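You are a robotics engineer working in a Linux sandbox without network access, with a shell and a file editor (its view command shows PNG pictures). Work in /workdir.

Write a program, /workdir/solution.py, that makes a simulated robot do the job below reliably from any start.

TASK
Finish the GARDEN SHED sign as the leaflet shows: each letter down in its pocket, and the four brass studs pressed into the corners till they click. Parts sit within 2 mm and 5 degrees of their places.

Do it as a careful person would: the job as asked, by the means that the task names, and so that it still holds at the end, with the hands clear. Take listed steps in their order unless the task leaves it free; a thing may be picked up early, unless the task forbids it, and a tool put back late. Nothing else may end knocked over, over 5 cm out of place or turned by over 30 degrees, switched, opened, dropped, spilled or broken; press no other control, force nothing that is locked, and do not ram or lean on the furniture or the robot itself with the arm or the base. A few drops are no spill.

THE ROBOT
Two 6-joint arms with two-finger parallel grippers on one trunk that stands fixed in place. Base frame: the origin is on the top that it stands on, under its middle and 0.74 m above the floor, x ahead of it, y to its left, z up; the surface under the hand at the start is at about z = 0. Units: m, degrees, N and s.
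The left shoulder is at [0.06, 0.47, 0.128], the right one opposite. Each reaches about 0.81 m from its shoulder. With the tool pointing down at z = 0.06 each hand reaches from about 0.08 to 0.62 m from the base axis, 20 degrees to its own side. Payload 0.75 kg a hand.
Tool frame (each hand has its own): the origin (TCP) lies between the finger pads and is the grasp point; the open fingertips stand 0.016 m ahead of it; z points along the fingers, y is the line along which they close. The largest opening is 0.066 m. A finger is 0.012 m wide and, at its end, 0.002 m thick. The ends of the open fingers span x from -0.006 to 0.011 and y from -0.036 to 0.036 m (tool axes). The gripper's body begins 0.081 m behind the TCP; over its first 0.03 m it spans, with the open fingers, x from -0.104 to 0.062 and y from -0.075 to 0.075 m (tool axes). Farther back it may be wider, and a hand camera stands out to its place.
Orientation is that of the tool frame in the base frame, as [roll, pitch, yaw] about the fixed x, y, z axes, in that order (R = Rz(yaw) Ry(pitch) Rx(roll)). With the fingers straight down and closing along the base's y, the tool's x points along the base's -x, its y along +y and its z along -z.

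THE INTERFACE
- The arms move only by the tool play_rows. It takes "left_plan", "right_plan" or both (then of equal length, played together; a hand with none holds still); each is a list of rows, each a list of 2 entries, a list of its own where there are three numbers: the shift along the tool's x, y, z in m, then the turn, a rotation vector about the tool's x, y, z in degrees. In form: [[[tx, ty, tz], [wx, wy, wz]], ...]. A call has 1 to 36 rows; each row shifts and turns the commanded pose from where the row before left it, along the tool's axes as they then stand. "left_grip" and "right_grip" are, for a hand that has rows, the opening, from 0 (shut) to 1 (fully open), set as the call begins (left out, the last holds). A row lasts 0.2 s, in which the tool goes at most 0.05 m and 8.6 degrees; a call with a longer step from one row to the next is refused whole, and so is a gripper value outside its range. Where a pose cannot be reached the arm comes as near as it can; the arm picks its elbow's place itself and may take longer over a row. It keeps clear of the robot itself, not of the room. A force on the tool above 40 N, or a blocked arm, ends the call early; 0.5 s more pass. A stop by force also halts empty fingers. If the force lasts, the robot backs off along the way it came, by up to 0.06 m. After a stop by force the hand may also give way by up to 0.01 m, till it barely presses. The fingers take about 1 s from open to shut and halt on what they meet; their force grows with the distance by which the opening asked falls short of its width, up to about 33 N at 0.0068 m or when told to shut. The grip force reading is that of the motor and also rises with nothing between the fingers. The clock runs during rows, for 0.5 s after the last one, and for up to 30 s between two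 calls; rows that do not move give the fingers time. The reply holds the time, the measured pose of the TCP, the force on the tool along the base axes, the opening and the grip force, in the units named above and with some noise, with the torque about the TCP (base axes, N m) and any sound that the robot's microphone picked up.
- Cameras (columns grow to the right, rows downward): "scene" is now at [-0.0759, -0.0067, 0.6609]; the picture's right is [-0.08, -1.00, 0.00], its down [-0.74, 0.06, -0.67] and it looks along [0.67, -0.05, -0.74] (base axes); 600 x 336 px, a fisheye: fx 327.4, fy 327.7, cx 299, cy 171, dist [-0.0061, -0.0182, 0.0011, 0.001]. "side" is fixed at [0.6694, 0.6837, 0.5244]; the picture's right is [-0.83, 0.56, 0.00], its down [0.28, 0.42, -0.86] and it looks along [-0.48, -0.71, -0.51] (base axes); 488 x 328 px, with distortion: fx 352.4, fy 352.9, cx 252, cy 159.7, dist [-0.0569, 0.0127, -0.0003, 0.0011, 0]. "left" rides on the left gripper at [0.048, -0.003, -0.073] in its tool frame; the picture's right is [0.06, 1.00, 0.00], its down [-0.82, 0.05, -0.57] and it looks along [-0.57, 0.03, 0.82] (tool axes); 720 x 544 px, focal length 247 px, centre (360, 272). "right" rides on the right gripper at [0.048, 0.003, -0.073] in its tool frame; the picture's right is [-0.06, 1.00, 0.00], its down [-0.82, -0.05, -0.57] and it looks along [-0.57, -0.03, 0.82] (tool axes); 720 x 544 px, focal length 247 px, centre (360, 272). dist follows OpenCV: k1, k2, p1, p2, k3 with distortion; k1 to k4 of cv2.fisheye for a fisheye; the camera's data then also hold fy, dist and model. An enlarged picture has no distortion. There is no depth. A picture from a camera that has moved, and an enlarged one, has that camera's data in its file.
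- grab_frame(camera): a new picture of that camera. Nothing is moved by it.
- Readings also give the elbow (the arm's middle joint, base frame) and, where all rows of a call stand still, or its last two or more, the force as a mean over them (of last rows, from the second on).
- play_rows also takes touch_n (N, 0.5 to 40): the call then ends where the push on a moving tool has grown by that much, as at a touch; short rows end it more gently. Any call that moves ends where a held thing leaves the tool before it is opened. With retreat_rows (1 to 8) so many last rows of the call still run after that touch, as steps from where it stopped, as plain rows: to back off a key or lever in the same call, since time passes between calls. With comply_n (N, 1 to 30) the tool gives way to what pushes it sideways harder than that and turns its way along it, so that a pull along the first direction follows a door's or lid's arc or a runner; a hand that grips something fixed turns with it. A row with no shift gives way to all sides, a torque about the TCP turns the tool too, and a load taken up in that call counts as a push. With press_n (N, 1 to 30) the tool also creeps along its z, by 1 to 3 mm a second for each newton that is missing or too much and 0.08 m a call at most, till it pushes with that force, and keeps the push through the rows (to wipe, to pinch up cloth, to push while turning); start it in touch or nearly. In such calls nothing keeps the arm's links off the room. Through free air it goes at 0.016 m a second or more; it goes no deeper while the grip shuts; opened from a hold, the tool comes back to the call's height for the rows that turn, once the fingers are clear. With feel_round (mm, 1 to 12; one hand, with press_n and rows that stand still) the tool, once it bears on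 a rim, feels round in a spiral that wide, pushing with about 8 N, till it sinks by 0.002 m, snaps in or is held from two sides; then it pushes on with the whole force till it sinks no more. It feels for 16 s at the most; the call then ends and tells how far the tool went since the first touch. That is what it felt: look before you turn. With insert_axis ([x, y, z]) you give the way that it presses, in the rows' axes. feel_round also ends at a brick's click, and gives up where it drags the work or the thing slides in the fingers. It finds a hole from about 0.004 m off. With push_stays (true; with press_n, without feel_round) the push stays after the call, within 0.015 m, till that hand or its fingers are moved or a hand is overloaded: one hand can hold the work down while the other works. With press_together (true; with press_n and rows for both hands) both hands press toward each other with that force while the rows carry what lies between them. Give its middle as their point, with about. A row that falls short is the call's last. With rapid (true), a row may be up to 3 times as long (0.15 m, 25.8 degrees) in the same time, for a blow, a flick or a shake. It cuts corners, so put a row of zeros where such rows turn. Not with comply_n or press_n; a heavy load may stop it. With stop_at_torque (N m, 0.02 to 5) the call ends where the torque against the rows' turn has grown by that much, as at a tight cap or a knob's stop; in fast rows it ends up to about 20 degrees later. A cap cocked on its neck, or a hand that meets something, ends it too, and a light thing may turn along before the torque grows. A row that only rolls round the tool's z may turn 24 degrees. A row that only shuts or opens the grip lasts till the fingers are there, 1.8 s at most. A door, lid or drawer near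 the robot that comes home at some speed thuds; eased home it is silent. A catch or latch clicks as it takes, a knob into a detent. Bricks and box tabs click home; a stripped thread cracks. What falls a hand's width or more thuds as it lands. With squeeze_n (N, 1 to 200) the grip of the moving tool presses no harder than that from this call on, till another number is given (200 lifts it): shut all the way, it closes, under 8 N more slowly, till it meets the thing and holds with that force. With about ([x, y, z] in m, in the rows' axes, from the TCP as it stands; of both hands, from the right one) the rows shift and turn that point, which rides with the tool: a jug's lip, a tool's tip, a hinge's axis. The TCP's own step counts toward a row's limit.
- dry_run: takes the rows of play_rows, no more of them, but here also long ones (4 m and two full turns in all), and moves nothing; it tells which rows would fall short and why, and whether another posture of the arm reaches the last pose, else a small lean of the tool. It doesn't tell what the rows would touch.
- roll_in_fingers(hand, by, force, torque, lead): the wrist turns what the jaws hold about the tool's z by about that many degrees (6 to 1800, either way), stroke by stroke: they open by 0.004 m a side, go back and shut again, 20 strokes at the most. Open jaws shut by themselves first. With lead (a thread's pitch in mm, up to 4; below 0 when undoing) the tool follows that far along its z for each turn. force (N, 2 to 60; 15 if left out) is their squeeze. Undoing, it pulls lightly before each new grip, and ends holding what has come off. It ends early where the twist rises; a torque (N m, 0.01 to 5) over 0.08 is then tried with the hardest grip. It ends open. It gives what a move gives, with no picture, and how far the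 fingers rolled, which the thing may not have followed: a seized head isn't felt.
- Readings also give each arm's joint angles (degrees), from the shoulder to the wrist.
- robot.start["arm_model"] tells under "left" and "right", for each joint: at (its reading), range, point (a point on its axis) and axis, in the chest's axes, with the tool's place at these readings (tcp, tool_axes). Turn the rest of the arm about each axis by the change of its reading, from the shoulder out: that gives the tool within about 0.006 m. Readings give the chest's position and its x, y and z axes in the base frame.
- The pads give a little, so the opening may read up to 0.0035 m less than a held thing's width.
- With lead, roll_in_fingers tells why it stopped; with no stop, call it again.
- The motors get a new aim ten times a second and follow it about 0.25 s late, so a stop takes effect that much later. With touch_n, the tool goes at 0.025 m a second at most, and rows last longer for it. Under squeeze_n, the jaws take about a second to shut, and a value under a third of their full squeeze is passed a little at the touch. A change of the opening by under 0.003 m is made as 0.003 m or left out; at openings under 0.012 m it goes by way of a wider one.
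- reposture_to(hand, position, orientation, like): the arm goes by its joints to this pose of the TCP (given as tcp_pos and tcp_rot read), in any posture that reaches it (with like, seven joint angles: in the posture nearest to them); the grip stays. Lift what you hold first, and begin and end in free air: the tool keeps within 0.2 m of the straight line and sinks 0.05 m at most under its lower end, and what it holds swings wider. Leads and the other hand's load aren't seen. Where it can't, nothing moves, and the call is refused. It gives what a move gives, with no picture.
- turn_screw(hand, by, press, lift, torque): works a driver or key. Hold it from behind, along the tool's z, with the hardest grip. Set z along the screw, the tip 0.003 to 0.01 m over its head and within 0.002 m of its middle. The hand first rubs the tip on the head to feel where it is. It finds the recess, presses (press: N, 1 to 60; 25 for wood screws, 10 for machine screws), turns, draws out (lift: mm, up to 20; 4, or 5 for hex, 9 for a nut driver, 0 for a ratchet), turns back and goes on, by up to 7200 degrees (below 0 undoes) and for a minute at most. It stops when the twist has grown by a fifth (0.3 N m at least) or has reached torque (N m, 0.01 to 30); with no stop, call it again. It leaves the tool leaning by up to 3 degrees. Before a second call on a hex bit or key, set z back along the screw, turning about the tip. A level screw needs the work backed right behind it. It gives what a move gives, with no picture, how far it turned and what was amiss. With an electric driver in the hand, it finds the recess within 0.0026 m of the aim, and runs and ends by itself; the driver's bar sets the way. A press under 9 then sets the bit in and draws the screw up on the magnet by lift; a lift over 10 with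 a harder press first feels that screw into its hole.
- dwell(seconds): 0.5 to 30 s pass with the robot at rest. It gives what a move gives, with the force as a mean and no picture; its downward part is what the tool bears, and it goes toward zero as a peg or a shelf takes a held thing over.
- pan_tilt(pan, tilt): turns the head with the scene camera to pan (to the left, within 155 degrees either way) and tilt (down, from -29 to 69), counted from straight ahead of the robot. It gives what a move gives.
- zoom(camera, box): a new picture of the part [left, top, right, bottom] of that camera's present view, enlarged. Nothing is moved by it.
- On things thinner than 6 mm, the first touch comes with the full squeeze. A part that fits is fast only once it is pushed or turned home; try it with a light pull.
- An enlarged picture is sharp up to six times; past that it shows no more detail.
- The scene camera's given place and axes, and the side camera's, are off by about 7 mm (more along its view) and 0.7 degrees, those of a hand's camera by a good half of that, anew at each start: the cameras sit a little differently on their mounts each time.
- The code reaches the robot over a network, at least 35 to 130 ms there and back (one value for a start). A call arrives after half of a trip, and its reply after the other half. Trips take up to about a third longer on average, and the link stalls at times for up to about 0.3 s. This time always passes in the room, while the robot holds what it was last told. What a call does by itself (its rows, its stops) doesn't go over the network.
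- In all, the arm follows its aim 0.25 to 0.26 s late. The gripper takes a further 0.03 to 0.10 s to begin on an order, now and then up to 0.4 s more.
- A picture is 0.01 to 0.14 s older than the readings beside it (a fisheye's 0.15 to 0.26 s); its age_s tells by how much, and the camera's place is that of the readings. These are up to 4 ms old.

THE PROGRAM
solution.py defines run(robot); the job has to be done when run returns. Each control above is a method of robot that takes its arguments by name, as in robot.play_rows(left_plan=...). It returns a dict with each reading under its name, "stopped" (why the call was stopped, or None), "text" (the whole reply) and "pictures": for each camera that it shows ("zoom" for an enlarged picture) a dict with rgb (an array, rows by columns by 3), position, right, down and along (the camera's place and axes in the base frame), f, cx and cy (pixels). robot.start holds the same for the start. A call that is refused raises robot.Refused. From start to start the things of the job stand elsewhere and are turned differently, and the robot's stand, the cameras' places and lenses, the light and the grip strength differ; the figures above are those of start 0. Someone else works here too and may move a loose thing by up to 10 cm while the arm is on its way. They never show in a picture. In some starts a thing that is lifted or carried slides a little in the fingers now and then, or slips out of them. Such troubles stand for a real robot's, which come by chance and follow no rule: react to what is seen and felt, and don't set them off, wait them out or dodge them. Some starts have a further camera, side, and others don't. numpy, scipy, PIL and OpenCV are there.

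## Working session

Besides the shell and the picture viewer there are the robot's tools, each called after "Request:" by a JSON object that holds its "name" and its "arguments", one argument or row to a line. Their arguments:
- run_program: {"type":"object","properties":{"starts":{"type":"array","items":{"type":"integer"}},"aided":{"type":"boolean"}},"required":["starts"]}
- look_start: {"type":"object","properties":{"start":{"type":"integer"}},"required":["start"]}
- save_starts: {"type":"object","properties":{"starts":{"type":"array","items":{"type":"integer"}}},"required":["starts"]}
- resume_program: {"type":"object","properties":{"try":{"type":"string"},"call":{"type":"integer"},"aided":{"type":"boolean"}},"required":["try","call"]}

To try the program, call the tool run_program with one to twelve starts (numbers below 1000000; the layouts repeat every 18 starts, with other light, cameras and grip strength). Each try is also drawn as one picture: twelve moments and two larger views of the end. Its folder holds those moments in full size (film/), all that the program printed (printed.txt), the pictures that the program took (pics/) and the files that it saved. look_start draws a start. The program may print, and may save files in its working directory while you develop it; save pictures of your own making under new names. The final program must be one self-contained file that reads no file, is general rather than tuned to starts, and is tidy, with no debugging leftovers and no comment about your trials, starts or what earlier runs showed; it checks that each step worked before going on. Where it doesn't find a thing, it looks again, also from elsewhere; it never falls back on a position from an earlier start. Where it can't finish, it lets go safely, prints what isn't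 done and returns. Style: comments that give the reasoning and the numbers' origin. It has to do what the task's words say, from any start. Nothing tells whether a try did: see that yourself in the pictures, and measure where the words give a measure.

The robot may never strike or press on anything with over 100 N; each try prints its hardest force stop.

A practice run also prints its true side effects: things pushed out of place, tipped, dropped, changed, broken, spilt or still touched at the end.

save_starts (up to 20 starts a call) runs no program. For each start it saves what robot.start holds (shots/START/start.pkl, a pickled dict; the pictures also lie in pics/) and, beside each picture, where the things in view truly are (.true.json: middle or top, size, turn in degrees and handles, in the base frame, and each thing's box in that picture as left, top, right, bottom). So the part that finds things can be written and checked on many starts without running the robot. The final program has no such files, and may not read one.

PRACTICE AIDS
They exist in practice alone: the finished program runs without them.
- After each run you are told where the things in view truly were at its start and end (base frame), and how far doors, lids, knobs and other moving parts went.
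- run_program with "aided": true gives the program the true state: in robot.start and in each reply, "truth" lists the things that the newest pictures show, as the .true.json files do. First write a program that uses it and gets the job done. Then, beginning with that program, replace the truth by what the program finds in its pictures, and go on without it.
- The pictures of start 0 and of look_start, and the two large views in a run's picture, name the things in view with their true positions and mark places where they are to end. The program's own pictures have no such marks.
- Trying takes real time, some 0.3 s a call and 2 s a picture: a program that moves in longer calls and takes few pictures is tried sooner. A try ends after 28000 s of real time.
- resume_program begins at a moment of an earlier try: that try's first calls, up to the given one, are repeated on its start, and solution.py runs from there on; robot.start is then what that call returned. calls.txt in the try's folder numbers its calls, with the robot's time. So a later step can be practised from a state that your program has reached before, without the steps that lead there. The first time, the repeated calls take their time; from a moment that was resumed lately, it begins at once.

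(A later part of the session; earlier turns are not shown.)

```bash
cd /workdir; cat src/f_arm.py src/g_plan.py
```

```text
# ---------------------------------------------------------------- the arms

# Links as in robot.start["arm_model"]: shoulder to elbow (forward, up), forearm, wrist to TCP.
UPPER_ARM, FOREARM, HAND = (59.5, 300.0), 300.0, 200.0
# Joints: waist, shoulder, elbow, forearm roll, wrist pitch, wrist roll. The ranges are the
# model's less a margin; they also keep off the stretched elbow and the straight wrist.
LOWEST = np.array([-150, -95, 24, -120, 14, -168.0])
HIGHEST = np.array([150, 67, 165, 120, 122, 168.0])
# A joint stays put until its command leads it by this much (friction against a soft servo).
DEAD_BAND = np.array([0.15, 1.1, 0.5, 0.2, 0.2, 0.2])
# The middle of that band lies off zero by the arm's weight.
SAG = np.array([0, -1.3, -0.45, 0, -0.05, 0])
# N m for each degree by which a command leads its joint, measured by pushing on the plaque.
STIFFNESS = np.array([6.5, 4, 4.5, 1.1, 1.3, 1.1])


def forward(shoulder, joints):
    q = np.moveaxis(np.asarray(joints, float), -1, 0)
    return (shift(*shoulder) @ turn(Z, q[0]) @ turn(Y, q[1]) @ shift(UPPER_ARM[0], 0, UPPER_ARM[1])
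            @ turn(Y, q[2]) @ shift(z=FOREARM) @ turn(Z, q[3]) @ turn(Y, q[4]) @ turn(Z, q[5]) @ shift(z=HAND))


def inverse(shoulder, pose):
    """Joint angles, elbow up, for tool pose(s); out of reach the elbow comes out below its range."""
    wrist = pose[..., :3, 3] - HAND * pose[..., :3, 2] - shoulder
    upper, skew = np.hypot(*UPPER_ARM), np.arctan2(*UPPER_ARM)
    bend = np.arccos(np.clip(((wrist ** 2).sum(-1) - upper ** 2 - FOREARM ** 2) / (2 * upper * FOREARM), -1, 0.995))
    lean = (np.arctan2(length(wrist[..., :2]), wrist[..., Z])
            - np.arctan2(FOREARM * np.sin(bend), upper + FOREARM * np.cos(bend)))
    waist = heading(wrist)
    m = turn(Y, -np.degrees(lean + bend)) @ turn(Z, -waist) @ pose
    return np.stack([waist, np.degrees(lean - skew), np.degrees(bend + skew), heading(m[..., :2, 2]),
                     tilt_of(m), heading(m[..., 2, :2] * [-1, 1])], -1)


class Drive:
    """Moves one arm so that its readings, not its commands, end up where they are wanted."""

    def __init__(self, robot, name):
        self.robot, self.name = robot, name
        self.side = 1 if name == 'left' else -1
        model = robot.start['arm_model'][name]
        self.shoulder = 1000 * (np.array(model['point'][1]) + robot.start['chest position'])
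        self.note(robot.start)
        self.command = self.joints
        # Command minus reading at which each joint starts to move down (row 0) and up (row 1).
        self.leads = SAG + np.array([-DEAD_BAND, DEAD_BAND])

    def note(self, reply):
        self.reply = reply
        axes = Rotation.from_euler('xyz', reply[self.name + '_tcp_rot'], degrees=True).as_matrix()
        self.reading = frame(axes, 1000 * np.array(reply[self.name + '_tcp_pos']))
        self.joints = inverse(self.shoulder, self.reading)
        self.opening = 1000 * reply[self.name + '_opening']
        self.force = np.array(reply[self.name + '_force'])

    def reposture(self, pose):
        """Go by the joints to a pose in the readings' terms; the command is then known exactly."""
        self.command = inverse(self.shoulder, pose)
        signs = [-self.side, 1, 1, -self.side, 1, -self.side]
        self.note(self.robot.reposture_to(
            hand=self.name, position=(pose[:3, 3] / 1000).tolist(),
            orientation=Rotation.from_matrix(pose[:3, :3]).as_euler('xyz', degrees=True).tolist(),
            like=np.insert(self.command * signs, 2, 0).tolist()))

    def send(self, commands, opening=None, **options):
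        """Play commanded joint angles, one to a row (more where a row would be too long)."""
        rows = []
        last = forward(self.shoulder, self.command)
        for pose in forward(self.shoulder, commands):
            step = gap(last, pose)
            count = int(max(length(step[:3]) / 49, length(step[3:]) / 8.5)) + 1
            for _ in range(count):
                own = step.reshape(2, 3) @ last[:3, :3] / count
                rows.append([(own[0] / 1000).tolist(), own[1].tolist()])
                last = nudge(last, step / count)
        if opening is not None:
            options[self.name + '_grip'] = float(np.clip(opening / WIDEST, 0, 1))
        self.command = np.array(commands[-1])
        for first in range(0, len(rows), 36):
            self.note(self.robot.play_rows(**{self.name + '_plan': rows[first:first + 36]}, **options))
            if self.reply['stopped']:
                self.command = self.joints + self.leads.mean(0)
                raise Trouble(f'the {self.name} arm was stopped: {self.reply["stopped"]}')

    def follow(self, path, free=True, **options):
        """Lead the readings along a path of joint angles; in free air, learn the leads anew."""
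        lead, last, commands = np.clip(self.command - self.joints, *self.leads + [[-0.2], [0.2]]), self.joints, []
        way = np.sign(lead - self.leads.mean(0))
        moved = np.zeros(6, bool)
        for joints in path:
            # A joint turns back only for a step that is worth crossing its dead band.
            moving = ((joints - last) * way > 0) | (abs(joints - last) > DEAD_BAND / 4)
            way = np.where(moving, np.sign(joints - last), way)
            lead = np.where(moving, np.where(way > 0, self.leads[1], self.leads[0]), lead)
            last = np.where(moving, joints, last)
            moved |= moving
            commands.append(last + lead)
        self.send(commands + commands[-1:], **options)
        if free:
            # The joints stick and slip, so only half of a miss is put down to the lead.
            missed = np.clip(last - self.joints, -1, 1) * moved
            self.leads += missed * np.where([way < 0, way > 0], 0.5, 0.25)
            self.leads = self.leads.mean(0) + [[-1], [1]] * np.clip(
                (self.leads[1] - self.leads[0]) / 2, DEAD_BAND / 2, DEAD_BAND * 1.8)

    def bear_down(self, force):
        """Push harder by so many newtons, straight down.

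        The wrist is much softer than the arm, so a command that merely lies lower would push the
        fingertips outward too. Instead each joint gets just the lead that this force asks of it.
        """
        tips = forward(self.shoulder, self.joints + np.vstack([np.zeros(6), np.eye(6)])) @ [TIP_X, 0, TIP_Z, 1]
        levers = np.degrees(tips[1:, Z] - tips[0, Z]) / 1000
        self.send([self.command - force * levers / STIFFNESS] * 3)


class Arm(Drive):
    """An arm with its camera, in world terms: readings are corrected by what the camera has seen."""

    def __init__(self, robot, name):
        super().__init__(robot, name)
        self.stated_mount = inv(self.reading) @ camera_pose(robot.start['pictures'][name])
        self.mount = self.stated_mount
        self.grey = None
        self.sightings = []
        self.set_errors(np.zeros(18))

    def set_errors(self, errors):
        """Errors of the joints' zeros, of the tool on its flange and of the world's frame."""
        self.errors = errors
        self.flange = nudge(np.eye(4), errors[6:12])
        self.base = nudge(shift(x=350), errors[12:]) @ shift(x=-350)

    def pose_at(self, joints):
        return self.base @ forward(self.shoulder, joints + self.errors[:6]) @ self.flange

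    def joints_for(self, pose):
        return inverse(self.shoulder, inv(self.base) @ pose @ inv(self.flange)) - self.errors[:6]

    @property
    def tool(self):
        return self.pose_at(self.joints)

    def fingers(self):
        return jaws(FINGERS, self.opening, self.tool)

    def calibrate(self, tool):
        """Take in that the tool was truly seen at this pose, and fit the errors to all sightings."""
        self.sightings.append((self.joints, tool))
        # The task gives some degrees for the readings and 7 mm and 0.7 degrees for the scene
        # camera, which sets the world's frame; that frame is levelled on the plaque, though.
        doubt = np.array([1.5, 1, 1, 2, 2, 2, .4, .4, .4, .3, .3, .3, 8, 8, .7, .2, .2, .8])

        def misfit(errors):
            self.set_errors(errors)
            gaps = [gap(self.pose_at(joints), seen) / np.repeat([0.5, 0.2], 3) for joints, seen in self.sightings]
            return np.concatenate([errors / doubt, *gaps])

        self.set_errors(least_squares(misfit, self.errors, x_scale=doubt, max_nfev=6).x)

    def look(self, point=None, half=None):
        """A picture of the hand's camera: all of it, or enlarged to half mm round a world point."""
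        if point is None:
            reply = self.robot.grab_frame(camera=self.name)
        else:
            whole = View(self.robot.start['pictures'][self.name], self.tool @ self.mount)
            size = whole.size * np.clip(2 * half * whole.scale(point) / whole.size[1], 1 / 5, 1)
            corner = np.clip(whole.project(point) - size / 2, 0, whole.size - size)
            reply = self.robot.zoom(camera=self.name, box=np.r_[corner, corner + size].round().tolist())
        if self.name + '_tcp_pos' in reply:
            self.note(reply)
        return View(reply['pictures'][self.name if point is None else 'zoom'], self.tool @ self.mount, self.grey)

    def find_fingertips(self):
        """Measure where the camera sits (it is some mm off) from the open fingers in its picture."""
        view = self.look(carry(self.tool, [0, 0, TIP_Z]), 45)
        view.pose = self.stated_mount
        tips = jaws(TIPS, self.opening)
        fits = [Fit([view], tips, np.eye(4), [3, 3, 4, .4, .4, .4], 2,
                    start=slide(view, tips, shift(*depth * view.pose[:3, 2]), 14, grain=1)[0])
                for depth in (-6, 0, 6)]
        best = max(fits, key=lambda fit: fit.score)
        if best.score > 0.55:
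            self.mount = inv(best.pose) @ self.stated_mount
        return best.score > 0.55

    def line(self, start, end):
        """Joint angles along a straight line between two tool poses, kept within the joints' ranges."""
        step = gap(start, end)
        shares = np.linspace(0, 1, int(length(step[:3]) / 12) + 2)
        knots = self.joints_for(np.array([nudge(start, share * step) for share in shares]))
        if abs(np.diff(knots, axis=0)).max() > 90:
            raise Trouble(f'the {self.name} wrist would have to turn past its end')
        return knots.clip(LOWEST - 6, HIGHEST + 3)

    def glide(self, knots, speed, **options):
        """Go through knots of joint angles at up to speed (mm/s) and 35 degrees/s, easing in and out."""
        knots = np.vstack([self.joints, knots])
        ways = length(np.diff(self.pose_at(knots)[:, :3, 3], axis=0))
        rows = np.maximum(ways / (0.2 * speed), abs(np.diff(knots, axis=0)).max(1) / 7)
        marks = np.r_[0, np.cumsum(rows + 1e-6)]
        count = int(marks[-1] + min(marks[-1], 2)) + 1
        pace = np.minimum(np.minimum(np.arange(count) + 1, count - np.arange(count)), 3)
        at = marks[-1] * np.cumsum(pace) / pace.sum()
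        self.follow(np.stack([np.interp(at, marks, angles) for angles in knots.T], 1), **options)

    def move(self, tool, speed, **options):
        self.glide(self.line(self.tool, tool), speed, **options)

    def grip(self, opening):
        self.send([self.command], opening)


# ---------------------------------------------------------------- choosing grasps and ways

def hand_hull():
    """Points on the outside of the shut hand, and to which side each moves as the jaws open."""
    points = []
    for rings, heights in ((TIP_RINGS, (16, 12, 7, 1, -8, -20)), (FINGER_RINGS, (-36, -46, -58, -70))):
        rings = np.array(rings)
        for z in heights:
            x0, x1, inner, outer = (np.interp(z, rings[:, 0], rings[:, k]) for k in range(1, 5))
            points += [(x0, outer, z), (x1, outer, z), ((x0 + x1) / 2, outer, z), (x0, inner, z), (x1, inner, z)]
    # The body as the task gives it, the camera and the wrist, each with 5 mm to spare.
    body = [(x, 81, z) for x in np.linspace(-109, 67, 8) for z in (-76, -135)]
    body += [(x, y, -76) for x in (-109, 67) for y in (12, 46)] + [(x, 20, -65) for x in (30, 72)]
    body += [(x, 40, -135) for x in (-120, 75)] + [(x, 50, -230) for x in (-60, 60)]
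    hull = np.array(points + body)
    sides = np.r_[np.ones(len(points)), np.zeros(len(body))]
    return np.vstack([hull, hull * [1, -1, 1]]), np.r_[sides, -sides][:, None] * [0, 0.5, 0]


HULL, SPREAD = hand_hull()


def hand_room(tools, openings, solids):
    """For each tool pose, the least distance (up to 14) between the hand and the table or some solids."""
    points = HULL + np.reshape(openings, (-1, 1, 1)) * SPREAD
    return clearance(carry_each(tools, points), solids, 14).min(1)


# Where a letter has flat sides right opposite each other: (width across, offset from its middle,
# cost). Off its middle, or where the two flats only just meet, the hold is second best.
GRIPS = {
    'A': [(34, -3, 0), (46, -7.5, 0.9), (46, 7.5, 0.9)],
    'D': [(34, 0, 0), (46, -3, 0)],
    'E': [(46, 0, 0), (34, -18.5, 0.6), (34, 18.5, 0.6)],
    'G': [(46, 0, 0), (34, -5, 0)],
    'H': [(34, 0, 0), (46, -12.5, 0.3), (46, 12.5, 0.3)],
    'N': [(34, 0, 0), (46, -12.5, 0.3), (46, 12.5, 0.3)],
    'R': [(34, 8.5, 0.1), (46, -12.5, 0.3), (46, 8, 0.9)],
    'S': [(46, 0, 0)],
    'stud': [(18, 0, 0), (18.5, 0, 1.2)],
}
# The jaws come up to a part this much wider than it is, from this far back.
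GAPE, STANDOFF = 10.0, 36.0


def strokes(name):
    """Points along the middle of a letter's strokes."""
    starts, ends = (np.vstack([np.roll(loop, -k, 0) for loop in OUTLINES[name]]) for k in (0, 1))
    rim, index = along(starts, ends, 1.0)
    points = rim + 4.4 * unit(ends - starts)[index, ::-1] * [-1, 1]
    return np.pad(points[length(points[:, None] - rim).min(1) > 4], ((0, 0), (0, 1)))


def grasps_of(name):
    """Tool poses in a part's frame, pitched all round the closing line, with their widths and costs."""
    tips, pitches = [], np.arange(-180, 180, 7.5)
    for width, offset, cost in GRIPS[name]:
        # A stud is held across its head, or else from its dome to the tip of its peg.
        across = shift(z=-1.25) @ turn(X, 90) if width == 18.5 else turn(Z, 90 * (width == 34))
        for pitch in pitches:
            sin, cos = np.sin(np.radians(pitch)), np.cos(np.radians(pitch))
            tip = [offset - 2 * sin, 0, -2 * cos]
            if name != 'stud' and abs(cos) > 0.6:
                # The tip's lower corner stays 2.5 above the plaque when the letter is in its pocket.
                tip[Z] = np.sign(cos) * (POCKET_DEPTH - 9 + 2.5 + 5 * abs(sin))
            tips.append((across @ shift(*tip) @ turn(Y, pitch), width, cost))
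    if name != 'stud':
        # A letter that stands close beside something can still be lifted out by its faces, near its top.
        middles = strokes(name)
        for spin in turn(X, 90) @ turn(Y, pitches):
            tips.append((shift(*middles[length(middles - 12 * spin[:3, 2]).argmin()]) @ spin, 18, 2))
    found = [(tip @ turn(Z, roll) @ DOWN @ shift(-TIP_X, 0, -TIP_Z), width, cost)
             for tip, width, cost in tips for roll in (0, 180)]
    return [np.array(column) for column in zip(*found)]


def releases_of(name):
    """Ways to set a part down, as (its turn, the index of the way it then rests, cost)."""
    if name == 'stud':
        # By its profile it rolls back onto its side from up to 110 degrees, and onto its peg from 62.
        ways = [(0, 0, 0.5), (48, 1, 0), (-48, 2, 0), (90, 3, 0), (-90, 4, 0), (98, 3, 0.15), (-98, 4, 0.15),
                (54, 1, 0.05), (-54, 2, 0.05), (36, 1, 0.1), (-36, 2, 0.1)]
        return [(turn(Y, tilt), rest, cost) for tilt, rest, cost in ways]
    # A letter falls flat from under 62 degrees, and back onto its side from 28 degrees off it.
    ways = [(0, 0, 0), (90, 1, 0.2), (-90, 2, 0.2), (104, 1, 0.5), (-104, 2, 0.5)]
    return ([(turn(Y, tilt), rest, cost) for tilt, rest, cost in ways]
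            + [(turn(axis, tilt), 0, abs(tilt) / 60) for axis in (X, Y) for tilt in (20, -20, 40, -40)])


def strain(arm, tools, openings, solids, shunned=(), give=0):
    """How awkward tool poses are, from about 0 (upright, free, well in reach) to infinite.

    Give widens the bounds by that many mm and degrees, for poses that can no longer be chosen freely.
    """
    costs = np.full(len(tools), np.inf)
    lean = 180 - tilt_of(tools)
    able = np.flatnonzero(lean < 54 + give)
    joints = np.array([arm.joints_for(poses) for poses in
                       (tools[able], tools[able] @ shift(z=-STANDOFF), shift(z=45) @ tools[able])])
    margins = np.minimum(joints - LOWEST, HIGHEST - joints).min(0) + give
    able, margins = able[margins.min(1) > 0], margins[margins.min(1) > 0]
    if len(able):
        openings = np.broadcast_to(openings, len(tools))[able]
        room, height = (hand_room(tools[able], openings, things) for things in (solids, []))
        # The boxes are a little larger than the things in them, so a graze is dear but not ruled
        # out. The table is where it is.
        free = (room > -2 - give) & (height > 2.5 - give / 3)
        costs[able] = (np.where(free, 2.5 * np.exp(-room.clip(-5) / 1.6), np.inf)
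                       + (lean[able] / 70) ** 2 + (lean[able] / 44) ** 4
                       + np.exp(-margins / [5, 5, 10, 5, 5, 4]) @ [1, 1, 2, 1, 1, 0.5])
    for pose in shunned:
        alike = (tools[:, :3, :3] * pose[:3, :3]).sum((1, 2)) > 2.85
        costs += 1.0 * (alike & (length(tools[:, :3, 3] - pose[:3, 3]) < 15))
    return costs


class Route:
    """The cheapest way to bring a part to one of some places, if need be by way of the table.

    Setting it down and taking it anew turns it over, or passes it to the other arm.
    """
    REGRASP = 1.8

    def __init__(self, scene, arms, part, places, shunned, give=0):
        self.scene, self.arms, self.part, self.shunned = scene, arms, part, shunned
        self.give, self.gape = give, GAPE - 1.5 * give
        self.grasps, self.widths, self.fuss = grasps_of(part.name)
        self.solids = scene.solids(part)
        self.ends = [(k, PLACES[k][1] @ same) for k in places for same in SAME[part.name]]
        # The last 3 mm needn't be in the fingers.
        self.goals = np.array([scene.plaque @ shift(z=3) @ seat for _, seat in self.ends])
        self.onward = {arm: self.costs(arm, self.goals, self.grasps, self.widths + 6).min(0) for arm in arms}
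        self.stages = self.values = None

    def costs(self, arm, poses, grasps, openings, give=0):
        """Strain for each pose of the part (rows) and each grasp (columns)."""
        tools = (poses[:, None] @ grasps).reshape(-1, 4, 4)
        costs = strain(arm, tools, np.tile(openings, len(poses)), self.solids, self.shunned, give)
        return costs.reshape(len(poses), -1)

    def weigh_stages(self):
        """Find what it still costs from each way of setting the part down on a bare spot."""
        name = self.part.name
        bare = self.scene.bare(50, self.part)
        # Near the robot, where both arms reach or one of them can lean every way.
        spots = np.unique([length(bare - (135, y, 0)).argmin() for y in (0, 70, -70, 150, -150)])
        turns, rests, extra = (np.array(column) for column in zip(*releases_of(name)))
        turns = turn(Z, np.arange(0, 360, 24))[:, None] @ turns
        turns[..., 2, 3] = underside(name, turns)
        stages = np.array([shift(*bare[spot]) @ turns for spot in spots])
        touch = {arm: np.array([self.costs(arm, poses.reshape(-1, 4, 4), self.grasps, self.widths + GAPE)
                                for poses in stages]).reshape(-1, len(rests), len(self.grasps)) for arm in self.arms}
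        for _ in range(4):
            values = np.min([(touch[arm] + self.fuss + self.onward[arm]).min(2) for arm in self.arms], 0)
            values = values[:, rests] + extra + self.REGRASP
            for arm in self.arms:
                self.onward[arm] = np.minimum(self.onward[arm], (touch[arm] + values[..., None]).min((0, 1)))
        self.stages, self.values = stages.reshape(-1, 4, 4), values.ravel()

    def first(self):
        """Cost, arm, the part's pose, and grasp and width for taking it."""
        starts = self.part.pose @ SAME[self.part.name]
        takes = [self.costs(arm, starts, self.grasps, self.widths + self.gape, self.give) + self.fuss
                 for arm in self.arms]
        totals = np.array([take + self.onward[arm] for take, arm in zip(takes, self.arms)])
        if totals.min() > np.min(takes) + self.REGRASP + 0.4:
            self.weigh_stages()
            totals = np.array([take + self.onward[arm] for take, arm in zip(takes, self.arms)])
        a, s, g = np.unravel_index(totals.argmin(), totals.shape)
        return totals.min(), self.arms[a], starts[s], self.grasps[g], self.widths[g]

    def next(self, arm, grasp, width):
        """For the part as it is truly held: (place, pose in the plaque) or (None, pose on the table)."""
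        direct = self.costs(arm, self.goals, grasp[None], [width + 6])[:, 0]
        if direct.min() > self.REGRASP + 0.4:
            if self.stages is None:
                self.weigh_stages()
            staged = self.costs(arm, self.stages, grasp[None], [width + GAPE])[:, 0] + np.minimum(self.values, 30)
            if staged.min() < direct.min():
                return None, self.stages[staged.argmin()]
        return self.ends[direct.argmin()] if direct.min() < np.inf else (None, anywhere(self.scene, arm))


# Tool poses at the origin, pointing down or leaning, in every roll.
STANCES = np.array([turn(Z, way) @ turn(Y, lean) @ turn(Z, roll - way) @ DOWN for lean in (0, 12, 24, 36)
                    for way in range(0, 360, 30 if lean else 360) for roll in range(0, 360, 30)])


def easiest(arm, tools, costs):
    """The least cost, counting in the way there, and its tool pose (None if there is none)."""
    costs = costs + abs(arm.joints_for(tools) - arm.joints).max(1) / 200
    return costs.min(), tools[costs.argmin()] if costs.min() < np.inf else None


def anywhere(scene, arm):
    """A pose on a bare spot at which an arm can let go of its part, however that lies in the fingers."""
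    bare = scene.bare(50)
    name, held = arm.held.name, arm.held.pose
    tools = shift(*bare[length(bare - (150, arm.side * 120, 0)).argmin()]) @ STANCES
    tools[:, 2, 3] = np.maximum(underside(name, tools @ held) - (tools @ held)[:, 2, 3], TIP_Z + 6)
    tool = easiest(arm, tools, strain(arm, tools, arm.width + GAPE, scene.solids(), give=3))[1]
    if tool is None:
        raise Trouble(f'there is no room to set the {name} down')
    return tool @ held


def vantage(arm, solids, point, toward, distance, shunned):
    """Cost and tool pose for the hand's camera to see a point from about the direction toward."""
    # This line of sight passes well clear of the fingers.
    sight = unit(np.array([-0.2, 0, 1]))
    tools = shift(*point) @ STANCES @ shift(*-arm.mount[:3, 3] - distance * sight)
    back = -tools[:, :3, :3] @ sight
    hidden = clearance(point + back[:, None] * np.array([[22], [35], [50]]), solids, 12).min(1)
    costs = strain(arm, tools, WIDEST, solids, shunned) + (14 - hand_room(shift(z=-8) @ tools, WIDEST, solids)) / 4
    return easiest(arm, tools, costs + 14 * (1 - back @ unit(np.asarray(toward))) + (12 - hidden) / 6)
```

```bash
cd /workdir; cat src/h_hand.py; cat tools/dev.py tools/drop.py
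```

```text
# ---------------------------------------------------------------- what a hand does

# A part is brought this high over the plaque's face, clear of the letters that stand out by 11.
HOVER = 22.0
# The golden angle spreads any number of tries evenly round a point.
SCATTER = 0.2 * np.arange(9)[:, None] * turn(Z, 137.5 * np.arange(9))[:, :2, 0]


class Hand(Arm):
    """An arm at work in the scene. Only one is out at a time; its partner is parked meanwhile."""

    def __init__(self, robot, name, scene):
        self.scene, self.partner = scene, None
        super().__init__(robot, name)
        self.held, self.width = None, 0  # the part in the fingers, posed in the tool's frame
        self.shunned = []  # tool poses at which something went wrong
        # Beside its own shoulder the hand is out of the head camera's sight.
        self.home = shift(250, self.side * 520, 250) @ DOWN
        self.parked = False

    def note(self, reply):
        super().note(reply)
        if self.scene.plaque is not None and re.search('heard:.*(snap|click)', reply['text']):
            here = carry(inv(self.scene.plaque), self.tool[:3, 3])
            self.scene.clicked |= {k for k in STUDS if length(PLACES[k][1][:3, 3] - here) < 50}

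    def park(self):
        if not self.parked:
            # At the start the hand is high in the air and needs no way planned.
            if self.scene.plaque is not None:
                self.travel(self.pose_at(inverse(self.shoulder, self.home)))
            self.reposture(self.home)
            self.parked = True

    def travel(self, tool, opening=None):
        """Go up, across and down to a tool pose, no higher than it takes to clear everything."""
        self.partner.park()
        self.parked = False
        solids, start, ways = self.scene.solids(), self.tool, []
        for height in range(85, 250, 20):
            up, down = (self.line(pose, shift(z=max(height - pose[2, 3], 0)) @ pose) for pose in (start, tool))
            across = np.linspace(up[-1], down[-1], 40)
            tools = self.pose_at(across)
            room = hand_room(tools, max(self.opening, opening or 0), solids).min()
            if self.held:
                points = carry(self.held.pose, SHAPES[self.held.name].points[::8])
                room = min(room, clearance(carry_each(tools, points), solids).min())
            ways.append((room - height / 100, np.vstack([up, across, down[::-1]])))
            if room > 13:
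                break
        self.glide(max(ways, key=lambda way: way[0])[1], 220, opening=opening)

    def back_off(self):
        """After trouble: let go of what isn't held, and come away the way the fingers point."""
        if self.held and abs(self.opening - self.width) > 5:
            self.held = None
        if not self.parked and self.tool[2, 3] < 70:
            if self.held:
                self.move(shift(z=STANDOFF) @ self.tool, 60, free=False)
            else:
                self.grip(min(self.opening + 6, WIDEST))
                self.move(self.tool @ shift(z=-STANDOFF), 60, free=False)

    # ------------------------------------------------------------ seeing

    def get_bearings(self):
        """Calibrate the arm and its camera by looking at the plaque from four postures."""
        scene = self.scene
        self.sightings, greys = [], []
        self.set_errors(np.zeros(18))
        toward = heading(scene.plaque[:3, 3] - self.shoulder)
        # Near and far, rolled both ways and leaning to either side, so that every joint's error shows.
        for reach, swing, roll, way, lean in ((400, 0, 0, 0, 20), (530, 0, 90, 0, 0), (460, 8, -120, 90, 22),
                                              (460, -8, -20, -90, 22)):
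            self.travel(shift(*self.shoulder[:2], 150) @ turn(Z, toward + swing) @ shift(reach)
                        @ turn(Z, way) @ turn(Y, -lean) @ turn(Z, roll - way) @ DOWN, WIDEST)
            if self.mount is self.stated_mount and not self.find_fingertips():
                continue
            view, pieces = self.look(), scene.sign()
            fit = max((Fit([view], pieces, scene.plaque, [10, 10, 10, 3, 3, 3], 4, self.fingers(),
                           slide(view, pieces, scene.plaque @ turn(Z, twist), 28, self.fingers(), 2.5)[0])
                       for twist in (-3, 0, 3)), key=lambda fit: fit.score)
            if fit.score > GOOD:
                self.calibrate(scene.plaque @ inv(fit.pose) @ self.tool)
                view.pose = self.tool @ self.mount
                greys.append(view.colours_at(scene.bare(30), self.fingers() + scene.solids()[:-len(ROBOT)]))
        if len(self.sightings) < 3:
            raise Trouble(f'the {self.name} hand does not see the plaque where it should be')
        self.grey = np.median(np.vstack(greys), 0)

    def refit(self, name, pose, doubt, blockers):
        """Look closely for a part that is expected at a pose, give or take a finger's width."""
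        stud = name == 'stud'
        view = self.look(pose[:3, 3], SHAPES[name].radius + 15)
        blockers = [*blockers, *self.fingers()]
        starts = (pose, slide(view, alone(name), pose, 10, blockers, 0.7 if stud else 1.2)[0])
        fits = [Fit([view], alone(name), pose, doubt, slack, blockers, start)
                for start in starts for slack in ([1] if stud else LETTER_SLACKS)]
        return max(fits, key=lambda fit: fit.score), view

    def check_hold(self, thorough=False):
        """See how the part lies in the fingers: it may slide, and turn about their closing line."""
        name, tool = self.held.name, self.tool
        if abs(self.opening - self.width) > 5:
            raise Trouble(f'the {name} has left the fingers')
        fit, view = self.refit(name, tool @ self.held.pose, [3, 3, 3, 5, 5, 5], self.scene.blockers())
        if thorough or fit.score < 0.7:
            hidden, colour = self.scene.blockers() + self.fingers(), colour_of(view, name)
            pivot = tool @ shift(*self.held.pose[:3, 3] if name == 'stud' else (TIP_X, 0, TIP_Z - 4))
            fits = [fit]
            for pitch in range(-180, 180, 20) if name == 'stud' else range(-60, 61, 12):
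                guess = pivot @ turn(Y, pitch) @ inv(pivot) @ tool @ self.held.pose
                fits.append(Fit([view], alone(name), guess, [4, 4, 4, 8, 8, 8], 1.5, hidden,
                                slide(view, alone(name), guess, 10, hidden, 1)[0]))
            fit = max(fits, key=lambda other: merit(view, name, other, colour) + 0.1 * (other is fits[0]))
        # In the hand's own shadow even a true fit finds few edges; a worse one changes nothing.
        if fit.score > 0.45:
            self.held.pose = inv(tool) @ fit.pose
        return view

    def check_plaque(self, close, plaque, part):
        """The plaque's pose as this hand sees it from here, given a close view of a placed solid at it."""
        scene, views = self.scene, [self.look(), close]
        pieces, hidden = scene.sign(), [part, *self.fingers()]
        fit = Fit(views, pieces, plaque, [3, 3, 2, .5, .5, .7], 2.5, hidden)
        if fit.score < 0.7:
            start = slide(views[0], pieces, plaque, 15, hidden, 1.5)[0]
            fit = max(fit, Fit(views, pieces, start, [4, 4, 2, .5, .5, 2], 3, hidden), key=lambda fit: fit.score)
        # The lamp's sheen can wash out half of its edges; right where it is expected, that is enough.
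        if fit.score < (0.45 if length(gap(plaque, fit.pose)) < 5 else GOOD):
            raise Trouble('the plaque is not where it was')
        # The seated letters have play in their pockets, so the last word is the plaque's own.
        hidden += scene.seated(fit.pose)
        plaque = Fit(views, pieces[:1], fit.pose, [.5, .5, .7, .3, .3, .2], 0.4, hidden).pose
        scene.plaque = levelled(plaque, PLAQUE_TOP)
        return plaque

    # ------------------------------------------------------------ handling

    def take(self, part, pose, grasp, width, gape):
        """Pick up a loose part, which lies at a pose, with the tool at grasp in the part's frame."""
        scene, name = self.scene, part.name
        self.travel(pose @ grasp @ shift(z=-STANDOFF), width + gape)
        scene.parts.remove(part)
        self.shunned.append(pose @ grasp)
        tip = 1 if tilt_of(pose) < 1 or name == 'stud' else 3
        fit = self.refit(name, pose, [5, 5, 2, tip, tip, 8], scene.blockers())[0]
        if fit.score < GOOD:
            raise Trouble(f'the {name} is not where it was')
        tool = fit.pose @ grasp
        if length(gap(pose @ grasp, tool)[:3]) > 3:
            self.move(tool @ shift(z=-STANDOFF + 6), 60)
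        # Each shorter step makes good the error of the last.
        for back, speed in ((14, 60), (5, 40), (0, 30)):
            self.move(tool @ shift(z=-back), speed)
        self.grip(0)
        # The pads give, so the opening reads a little under the width.
        if not -3.5 < self.opening - width < 1.5:
            raise Trouble(f'the fingers did not close on the {name} as they should')
        self.held, self.width = Part(name, inv(self.tool) @ fit.pose), width
        # The fingers centre the part between them.
        self.held.pose[Y, 3] = inv(grasp)[Y, 3]
        self.move(shift(z=45) @ self.tool, 70, free=False)
        self.check_hold(thorough=name == 'stud')
        self.shunned.pop()

    def let_go(self, gape):
        self.held = None
        self.grip(self.width + gape)
        self.move(self.tool @ shift(z=-STANDOFF), 60, free=False)

    def put(self, pose):
        """Set the held part down on the table at about a pose, from which it may roll or topple."""
        name = self.held.name

        def at(height):
            return shift(z=height) @ pose @ inv(self.held.pose)

        self.travel(at(HOVER))
        self.check_hold()
        if strain(self, at(0)[None], self.width + GAPE, self.scene.solids(), give=3)[0] == np.inf:
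            raise Trouble(f'the {name} cannot be set down there as it is held now')
        self.move(at(7), 60)
        self.move(at(-1), 25, free=False)
        self.let_go(GAPE)
        self.scene.parts.append(Part(name, pose, name != 'stud' and tilt_of(pose) < 1))

    def lower(self, touching):
        """Come down through the tool pose at which the held part meets the plaque's face, and 6 beyond.

        Each short step makes good the sideways error of the last. None leads upward, for a joint
        that turns back loses its place.
        """
        self.move(shift(z=10) @ touching, 40)
        for height in (6, 4.5, 3.5, 2.6, 1.8):
            off = gap(touching, self.tool)
            if off[Z] < 1.8 or (off[Z] < 5 and length(off[:2]) < 0.3):
                break
            self.move(shift(z=min(height, off[Z] - 0.7)) @ touching, 25)
        off = gap(touching, self.tool)
        if off[Z] < 8:
            end = shift(z=-6 - off[Z]) @ self.tool if length(off[:2]) < 0.3 else shift(z=-6) @ touching
            self.move(end, 15, free=False)

    def insert(self, k, seat):
        """Bring the held part into place k, where it is to sit at seat in the plaque's frame."""
        name, plaque = self.held.name, self.scene.plaque
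        solid, depth = SHAPES[name], DEPTHS[name]
        foot = solid.corners[solid.corners[:, Z] == solid.corners[:, Z].min()]
        bias = aside = np.zeros(2)

        def at(height):
            """The tool's pose with the part's foot this high over the plaque's face."""
            return plaque @ shift(*aside, depth + height) @ seat @ inv(self.held.pose)

        def sight():
            return self.check_plaque(self.check_hold(), plaque, (solid, self.tool @ self.held.pose))

        self.scene.clicked.discard(k)
        self.travel(at(HOVER))
        for _ in range(3):
            plaque = sight()
            if strain(self, at(3 - depth)[None], self.width + 6, self.scene.solids(), give=3)[0] == np.inf:
                raise Trouble(f'the {name} cannot go in as it is held now')
            if length(gap(self.tool, at(HOVER))[:3]) < 4:
                break
            self.move(at(HOVER), 60)
        # The pocket leaves 0.35 of play, about as much as the joints stick and slip. So the part is
        # set down lightly, and if it lands on the rim it is lifted and set down again.
        for scatter in SCATTER:
            aside = bias + scatter
            self.lower(at(0))
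            plaque = sight()
            lying = carry(inv(plaque) @ self.tool @ self.held.pose, foot)
            if lying[:, Z].min() > 4:
                raise Trouble(f'something lies in the way of the {name}')
            if lying[:, Z].max() > -1.8 and lying[:, Z].mean() < -1.2:
                # It has begun to go in.
                self.move(shift(z=-6) @ self.tool, 15, free=False)
                plaque = sight()
                lying = carry(inv(plaque) @ self.tool @ self.held.pose, foot)
            if lying[:, Z].max() < -1.8:
                break
            missed = (lying - carry(seat, foot)).mean(0)[:2]
            bias = np.clip(0.3 * bias + 0.7 * (aside - missed), -2.5, 2.5)
            self.move(shift(z=20 - lying[:, Z].max()) @ self.tool, 50, free=False)
        else:
            self.shunned.append(at(3 - depth))
            raise Trouble(f'the {name} does not find its way in')
        self.move(shift(z=-depth - 2 - lying[:, Z].mean()) @ self.tool, 15, free=False)
        self.let_go(6)
        return self.inspect(name, seat, plaque)

    def inspect(self, name, seat, plaque):
        """The pose of a part that should be in its place, and how high its highest corner stands proud."""
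        fit, view = self.refit(name, plaque @ seat, [2, 2, 4, 4, 4, 4], self.scene.blockers())
        plaque = self.check_plaque(view, plaque, (SHAPES[name], fit.pose))
        off = standing(name, fit.pose, plaque @ seat)
        if fit.score < GOOD or length(off.mean(0)[:2]) > 2 or off[:, Z].max() > DEPTHS[name] - 1:
            raise Trouble(f'the {name} did not stay in its place')
        return fit.pose, off[:, Z].max()

    def press(self, k, pose, tool):
        """Push the part in place k home with the shut fingertips, which touch it with the tool at a pose."""
        name = PLACES[k][0]
        self.travel(shift(z=25) @ tool, 0)
        fit = self.refit(name, pose, [4, 4, 2, 1, 1, 1], self.scene.blockers())[0]
        if fit.score < GOOD:
            raise Trouble(f'the {name} is not where it was')
        tool = shift(*fit.pose[:3, 3] - pose[:3, 3]) @ tool
        self.move(shift(z=8) @ tool, 50)
        self.move(shift(z=3) @ tool, 25)
        self.move(shift(z=-3) @ tool, 20, free=False)
        # A stud takes up to 25 N, and the reading holds some newtons of friction on top; a letter
        # has nothing to overcome but friction. The robot stops by itself at 40 N.
        for _ in range(12):
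            if k in self.scene.clicked or self.force[Z] > (33 if name == 'stud' else 16):
                break
            self.bear_down(3.5)
        self.move(shift(z=STANDOFF) @ tool, 50, free=False)


# ================= development wrapper (not part of the final program) =================
import os, pickle, time, traceback, builtins
np.set_printoptions(precision=2, suppress=True, linewidth=220)
os.makedirs('dv', exist_ok=True)
_T = open('trace.txt', 'w'); _S = dict(n=0, calls=0, t=0, truth=None, t0=time.time()); _META = []; _CTL = []
def tr(*a):
    _T.write(f"{_S['calls']:4d} {_S['t']:6.0f} v{_S['n']:<3d} " + ' '.join(map(str, a)) + '\n'); _T.flush()
def ps(T): return f'[{T[0,3]:.1f} {T[1,3]:.1f} {T[2,3]:.1f} t{tilt_of(T):.0f} az{heading(T[:3,2]):.0f} h{heading(T[:3,0]):.0f}]'
class Spy:
    def __init__(s, r): s._r = r
    def __getattr__(s, k):
        f = getattr(s._r, k)
        if k in ('start', 'Refused') or not callable(f): return f
        def g(**kw):
            r = f(**kw); _S['calls'] += 1; _S['t'] = r.get('time_s', _S['t'])
            if 'truth' in r and r['truth']: _S['truth'] = r['truth']['things'] if isinstance(r['truth'], dict) else r['truth']
            ex = [l for l in r['text'].split('\n') if l and not re.match(r'(left|right)_|time_s|chest|head|\w+ joints allow', l)]
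            if k == 'play_rows' and (ex or r['stopped']): tr('   !', r['stopped'], ' | '.join(ex)[:300])
            return r
        return g
def truly(point):
    L = [t for t in _S['truth'] or [] if 'cut' in t['name'] or 'stud' in t['name']]
    if not L: return ''
    t = min(L, key=lambda t: length(np.array(t['centre']) * 1000 - point))
    return f"(truly {t['name'][:6]} {np.array(t['centre'])*1000-point} t{t.get('tilt')} y{t.get('yaw')})"
def keepview(v, **kw):
    _S['n'] += 1; v.index = _S['n']
    cv2.imwrite(f"dv/{v.index:03d}.jpg", v.rgb[..., ::-1].astype(np.uint8), [cv2.IMWRITE_JPEG_QUALITY, 96])
    v.meta = dict(n=v.index, f=v.f, cx=v.centre[0] + .5, cy=v.centre[1] + .5, pose=v.pose, grey=v.grey, drawn=[], **kw); _META.append(v.meta)
def wrap(cls, name, after=None, before=None):
    f = getattr(cls, name)
    def g(s, *a, **k):
        c = before(s, *a, **k) if before else None
        r = f(s, *a, **k)
        if after: after(s, r, c, *a, **k)
        return r
    setattr(cls, name, g)
def state(sc): return dict(plaque=sc.plaque, filled=set(sc.filled), parts=[(p.name, p.pose, p.sure) for p in sc.parts], boards=[p for _, p in sc.boards], by=[(b.half, b.middle, p) for b, p in sc.bystanders])
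wrap(Arm, 'look', lambda s, v, c, *a, **k: keepview(v, hand=s.name, tool=s.tool, opening=s.opening, state=state(s.scene)))
wrap(Scene, 'overview', lambda s, v, c: keepview(v, hand='scene', state=state(s)))
def _sv(s, r, c, v):
    v.meta.update(pose=v.pose, grey=v.grey, after=state(s))
    tr('SURVEY', ps(s.plaque), 'filled', len(s.filled), 'new:', ' '.join(f"{p.name}{'' if p.sure else '?'}{ps(p.pose)}" for p in s.parts if p not in c), 'gone:', [p.name for p in c if p not in s.parts], f'real {time.time()-_S["t0"]:.0f}')
wrap(Scene, 'survey', _sv, lambda s, v: list(s.parts))
wrap(Hand, 'get_bearings', lambda s, r, c: tr('BEARINGS', s.name, len(s.sightings), 'mount', gap(s.stated_mount, s.mount), 'err', s.errors[:6], 'res', np.array([length(gap(s.pose_at(q), T)[:3]) for q, T in s.sightings]), 'grey', s.grey))
def _rf(s, r, c, name, pose, *a):
    f, v = r; v.meta['drawn'].append((name, f.pose)); v.meta['guess'] = (name, pose); tr('    refit', name, f'{f.score:.2f} n{f.count}', gap(pose, f.pose))
wrap(Hand, 'refit', _rf)
def _ch(s, v, c, *a, **k):
    if length(gap(c, s.held.pose)) > 3: tr('    held changed', gap(c, s.held.pose))
    v.meta['drawn'] = [(s.held.name, s.tool @ s.held.pose)]
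wrap(Hand, 'check_hold', _ch, lambda s, *a, **k: s.held.pose.copy())
def _cp(s, P, c, close, plaque, part):
    T = s.tool @ s.held.pose if s.held else part[1]; rel = inv(P) @ T
    seat = min([q @ m for n, q in PLACES if SHAPES[n] is part[0] for m in SAME[n]], key=lambda q: length(gap(q, rel)))
    close.meta['drawn'].append(('plaque', P)); tr('    plaque', gap(plaque, P), 'rel', gap(seat, rel), 'F', s.force)
wrap(Hand, 'check_plaque', _cp)
def _st(s, r, c, part): tr('STUDY', part.name, ps(part.pose), '->', ' '.join(f'{p.name}{ps(p.pose)}{truly(p.point)}' for p in s.scene.parts if p not in c))
for _n in ('study_letter', 'study_stud'): wrap(Job, _n, _st, lambda s, p: list(s.scene.parts))
wrap(Route, 'first', lambda s, r, c: tr('  route', s.part.name, ps(s.part.pose), f'cost {r[0]:.2f}', r[1].name, r[4], f'lean {180-tilt_of(r[2]@r[3]):.0f}'))
wrap(Hand, 'take', lambda s, r, c, *a: tr('  taken', f'w {s.opening:.1f}', 'vs plan', gap(inv(a[2]), s.held.pose)), lambda s, p, pose, g, w, gp: tr('TAKE', s.name, p.name, ps(pose), 'q', s.joints_for(pose @ g).round(), 'room', hand_room((pose @ g)[None], w + GAPE, s.scene.solids(p))))
wrap(Hand, 'put', None, lambda s, pose: tr('PUT', s.name, s.held.name, ps(pose), f'lean {180-tilt_of(pose@inv(s.held.pose)):.0f}', 'q', s.joints_for(pose @ inv(s.held.pose)).round()))
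wrap(Hand, 'insert', lambda s, r, c, *a: tr('  IN proud', f'{r[1]:.1f}', 'snapped', a[0] in s.scene.clicked), lambda s, k, seat: tr('INSERT', s.name, s.held.name, k, f'lean {180-tilt_of(s.scene.plaque@seat@inv(s.held.pose)):.0f}', 'q', s.joints_for(s.scene.plaque @ seat @ inv(s.held.pose)).round()))
wrap(Hand, 'press', lambda s, r, c, *a: tr('  pressed', a[0] in s.scene.clicked), lambda s, n, pose, tool: tr('PRESS', s.name, n, f'lean {180-tilt_of(tool):.0f}', 'q', s.joints_for(tool).round()))
wrap(Hand, 'move', lambda s, r, c, tool, speed, **k: speed <= 35 and tr('      move', speed, 'err', gap(tool, s.tool)[:3], 'F', s.force))
wrap(Hand, 'bear_down', lambda s, r, c, f: tr('      bear', gap(c, s.tool)[:3], 'F', s.force), lambda s, f: s.tool)
wrap(Hand, 'grip', lambda s, r, c, w: tr('      grip', w, f'{s.opening:.1f}'))
wrap(Drive, 'follow', lambda s, r, c, path, free=True, **k: _CTL.append(dict(h=s.name, q0=c[0], c0=c[1], path=np.array(path), cmd=s.command, got=s.joints, free=free, leads=c[2], held=bool(s.held))), lambda s, *a, **k: (s.joints, s.command, s.leads.copy()))
def print(*a):
    tr('PRINT', *a); builtins.print(*a)
_run = run
def run(robot):
    spy = Spy(robot)
    if 'arm_model' not in robot.start or not {'left', 'right'} <= set(robot.start.get('pictures') or {}):
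        st = dict(robot.start); pics = {h: robot.grab_frame(camera=h)['pictures'][h] for h in ('left', 'right')}
        st['pictures'] = pics; tr('RESUMED', list(st))
        if 'arm_model' not in st: st['arm_model'] = pickle.load(open('/workdir/shots/0/start.pkl', 'rb'))['arm_model']
        spy.start = st
    try: _run(spy)
    except Exception: tr(traceback.format_exc()); builtins.print(traceback.format_exc()[-900:])
    finally:
        tr('END real', round(time.time() - _S['t0'])); pickle.dump(_META, open('meta.pkl', 'wb')); pickle.dump(_CTL, open('ctl.pkl', 'wb'))

# forced slips (development only)
_RNG = np.random.default_rng(int(re.search(r'start(\d+)', os.getcwd()).group(1)))
_glide = Arm.glide; _DROPS = [0 if int(re.search(r'start(\d+)', os.getcwd()).group(1)) >= 1000 else 99]
def _slippy(s, knots, speed, **k):
    n = 0
    if getattr(s, 'held', None) and speed == 220 and _DROPS[0] < 5:
        path = (s.pose_at(np.vstack([s.joints, knots])) @ s.held.pose)[:, :3, 3]
        over = np.flatnonzero(clearance(path * [1, 1, 0] + [0, 0, 35], s.scene.seated(s.scene.plaque), table=False) < 2)
        if len(over) > 1 and _RNG.random() < 0.45:
            n = max(1, int(_RNG.choice(over)))
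        elif _RNG.random() < 0.08:
            ways = np.cumsum(length(np.diff(path, axis=0)))
            n = max(1, int(np.searchsorted(ways, _RNG.random() ** 0.6 * ways[-1])))
    if n:
        _DROPS[0] += 1
        _glide(s, knots[:n], speed, **k); tr('DROP', s.held.name, ps(s.tool @ s.held.pose))
        s.grip(s.width + 8); s.grip(0)
        raise Trouble('forced slip')
    _glide(s, knots, speed, **k)
Arm.glide = _slippy
wrap(Job, 'finish', lambda s, r, c: tr('TILTS', [(t['name'][4:5], t.get('tilt')) for t in _S['truth'] or [] if 'cut' in t['name'] and abs(t.get('tilt') or 0) > 2]))
```

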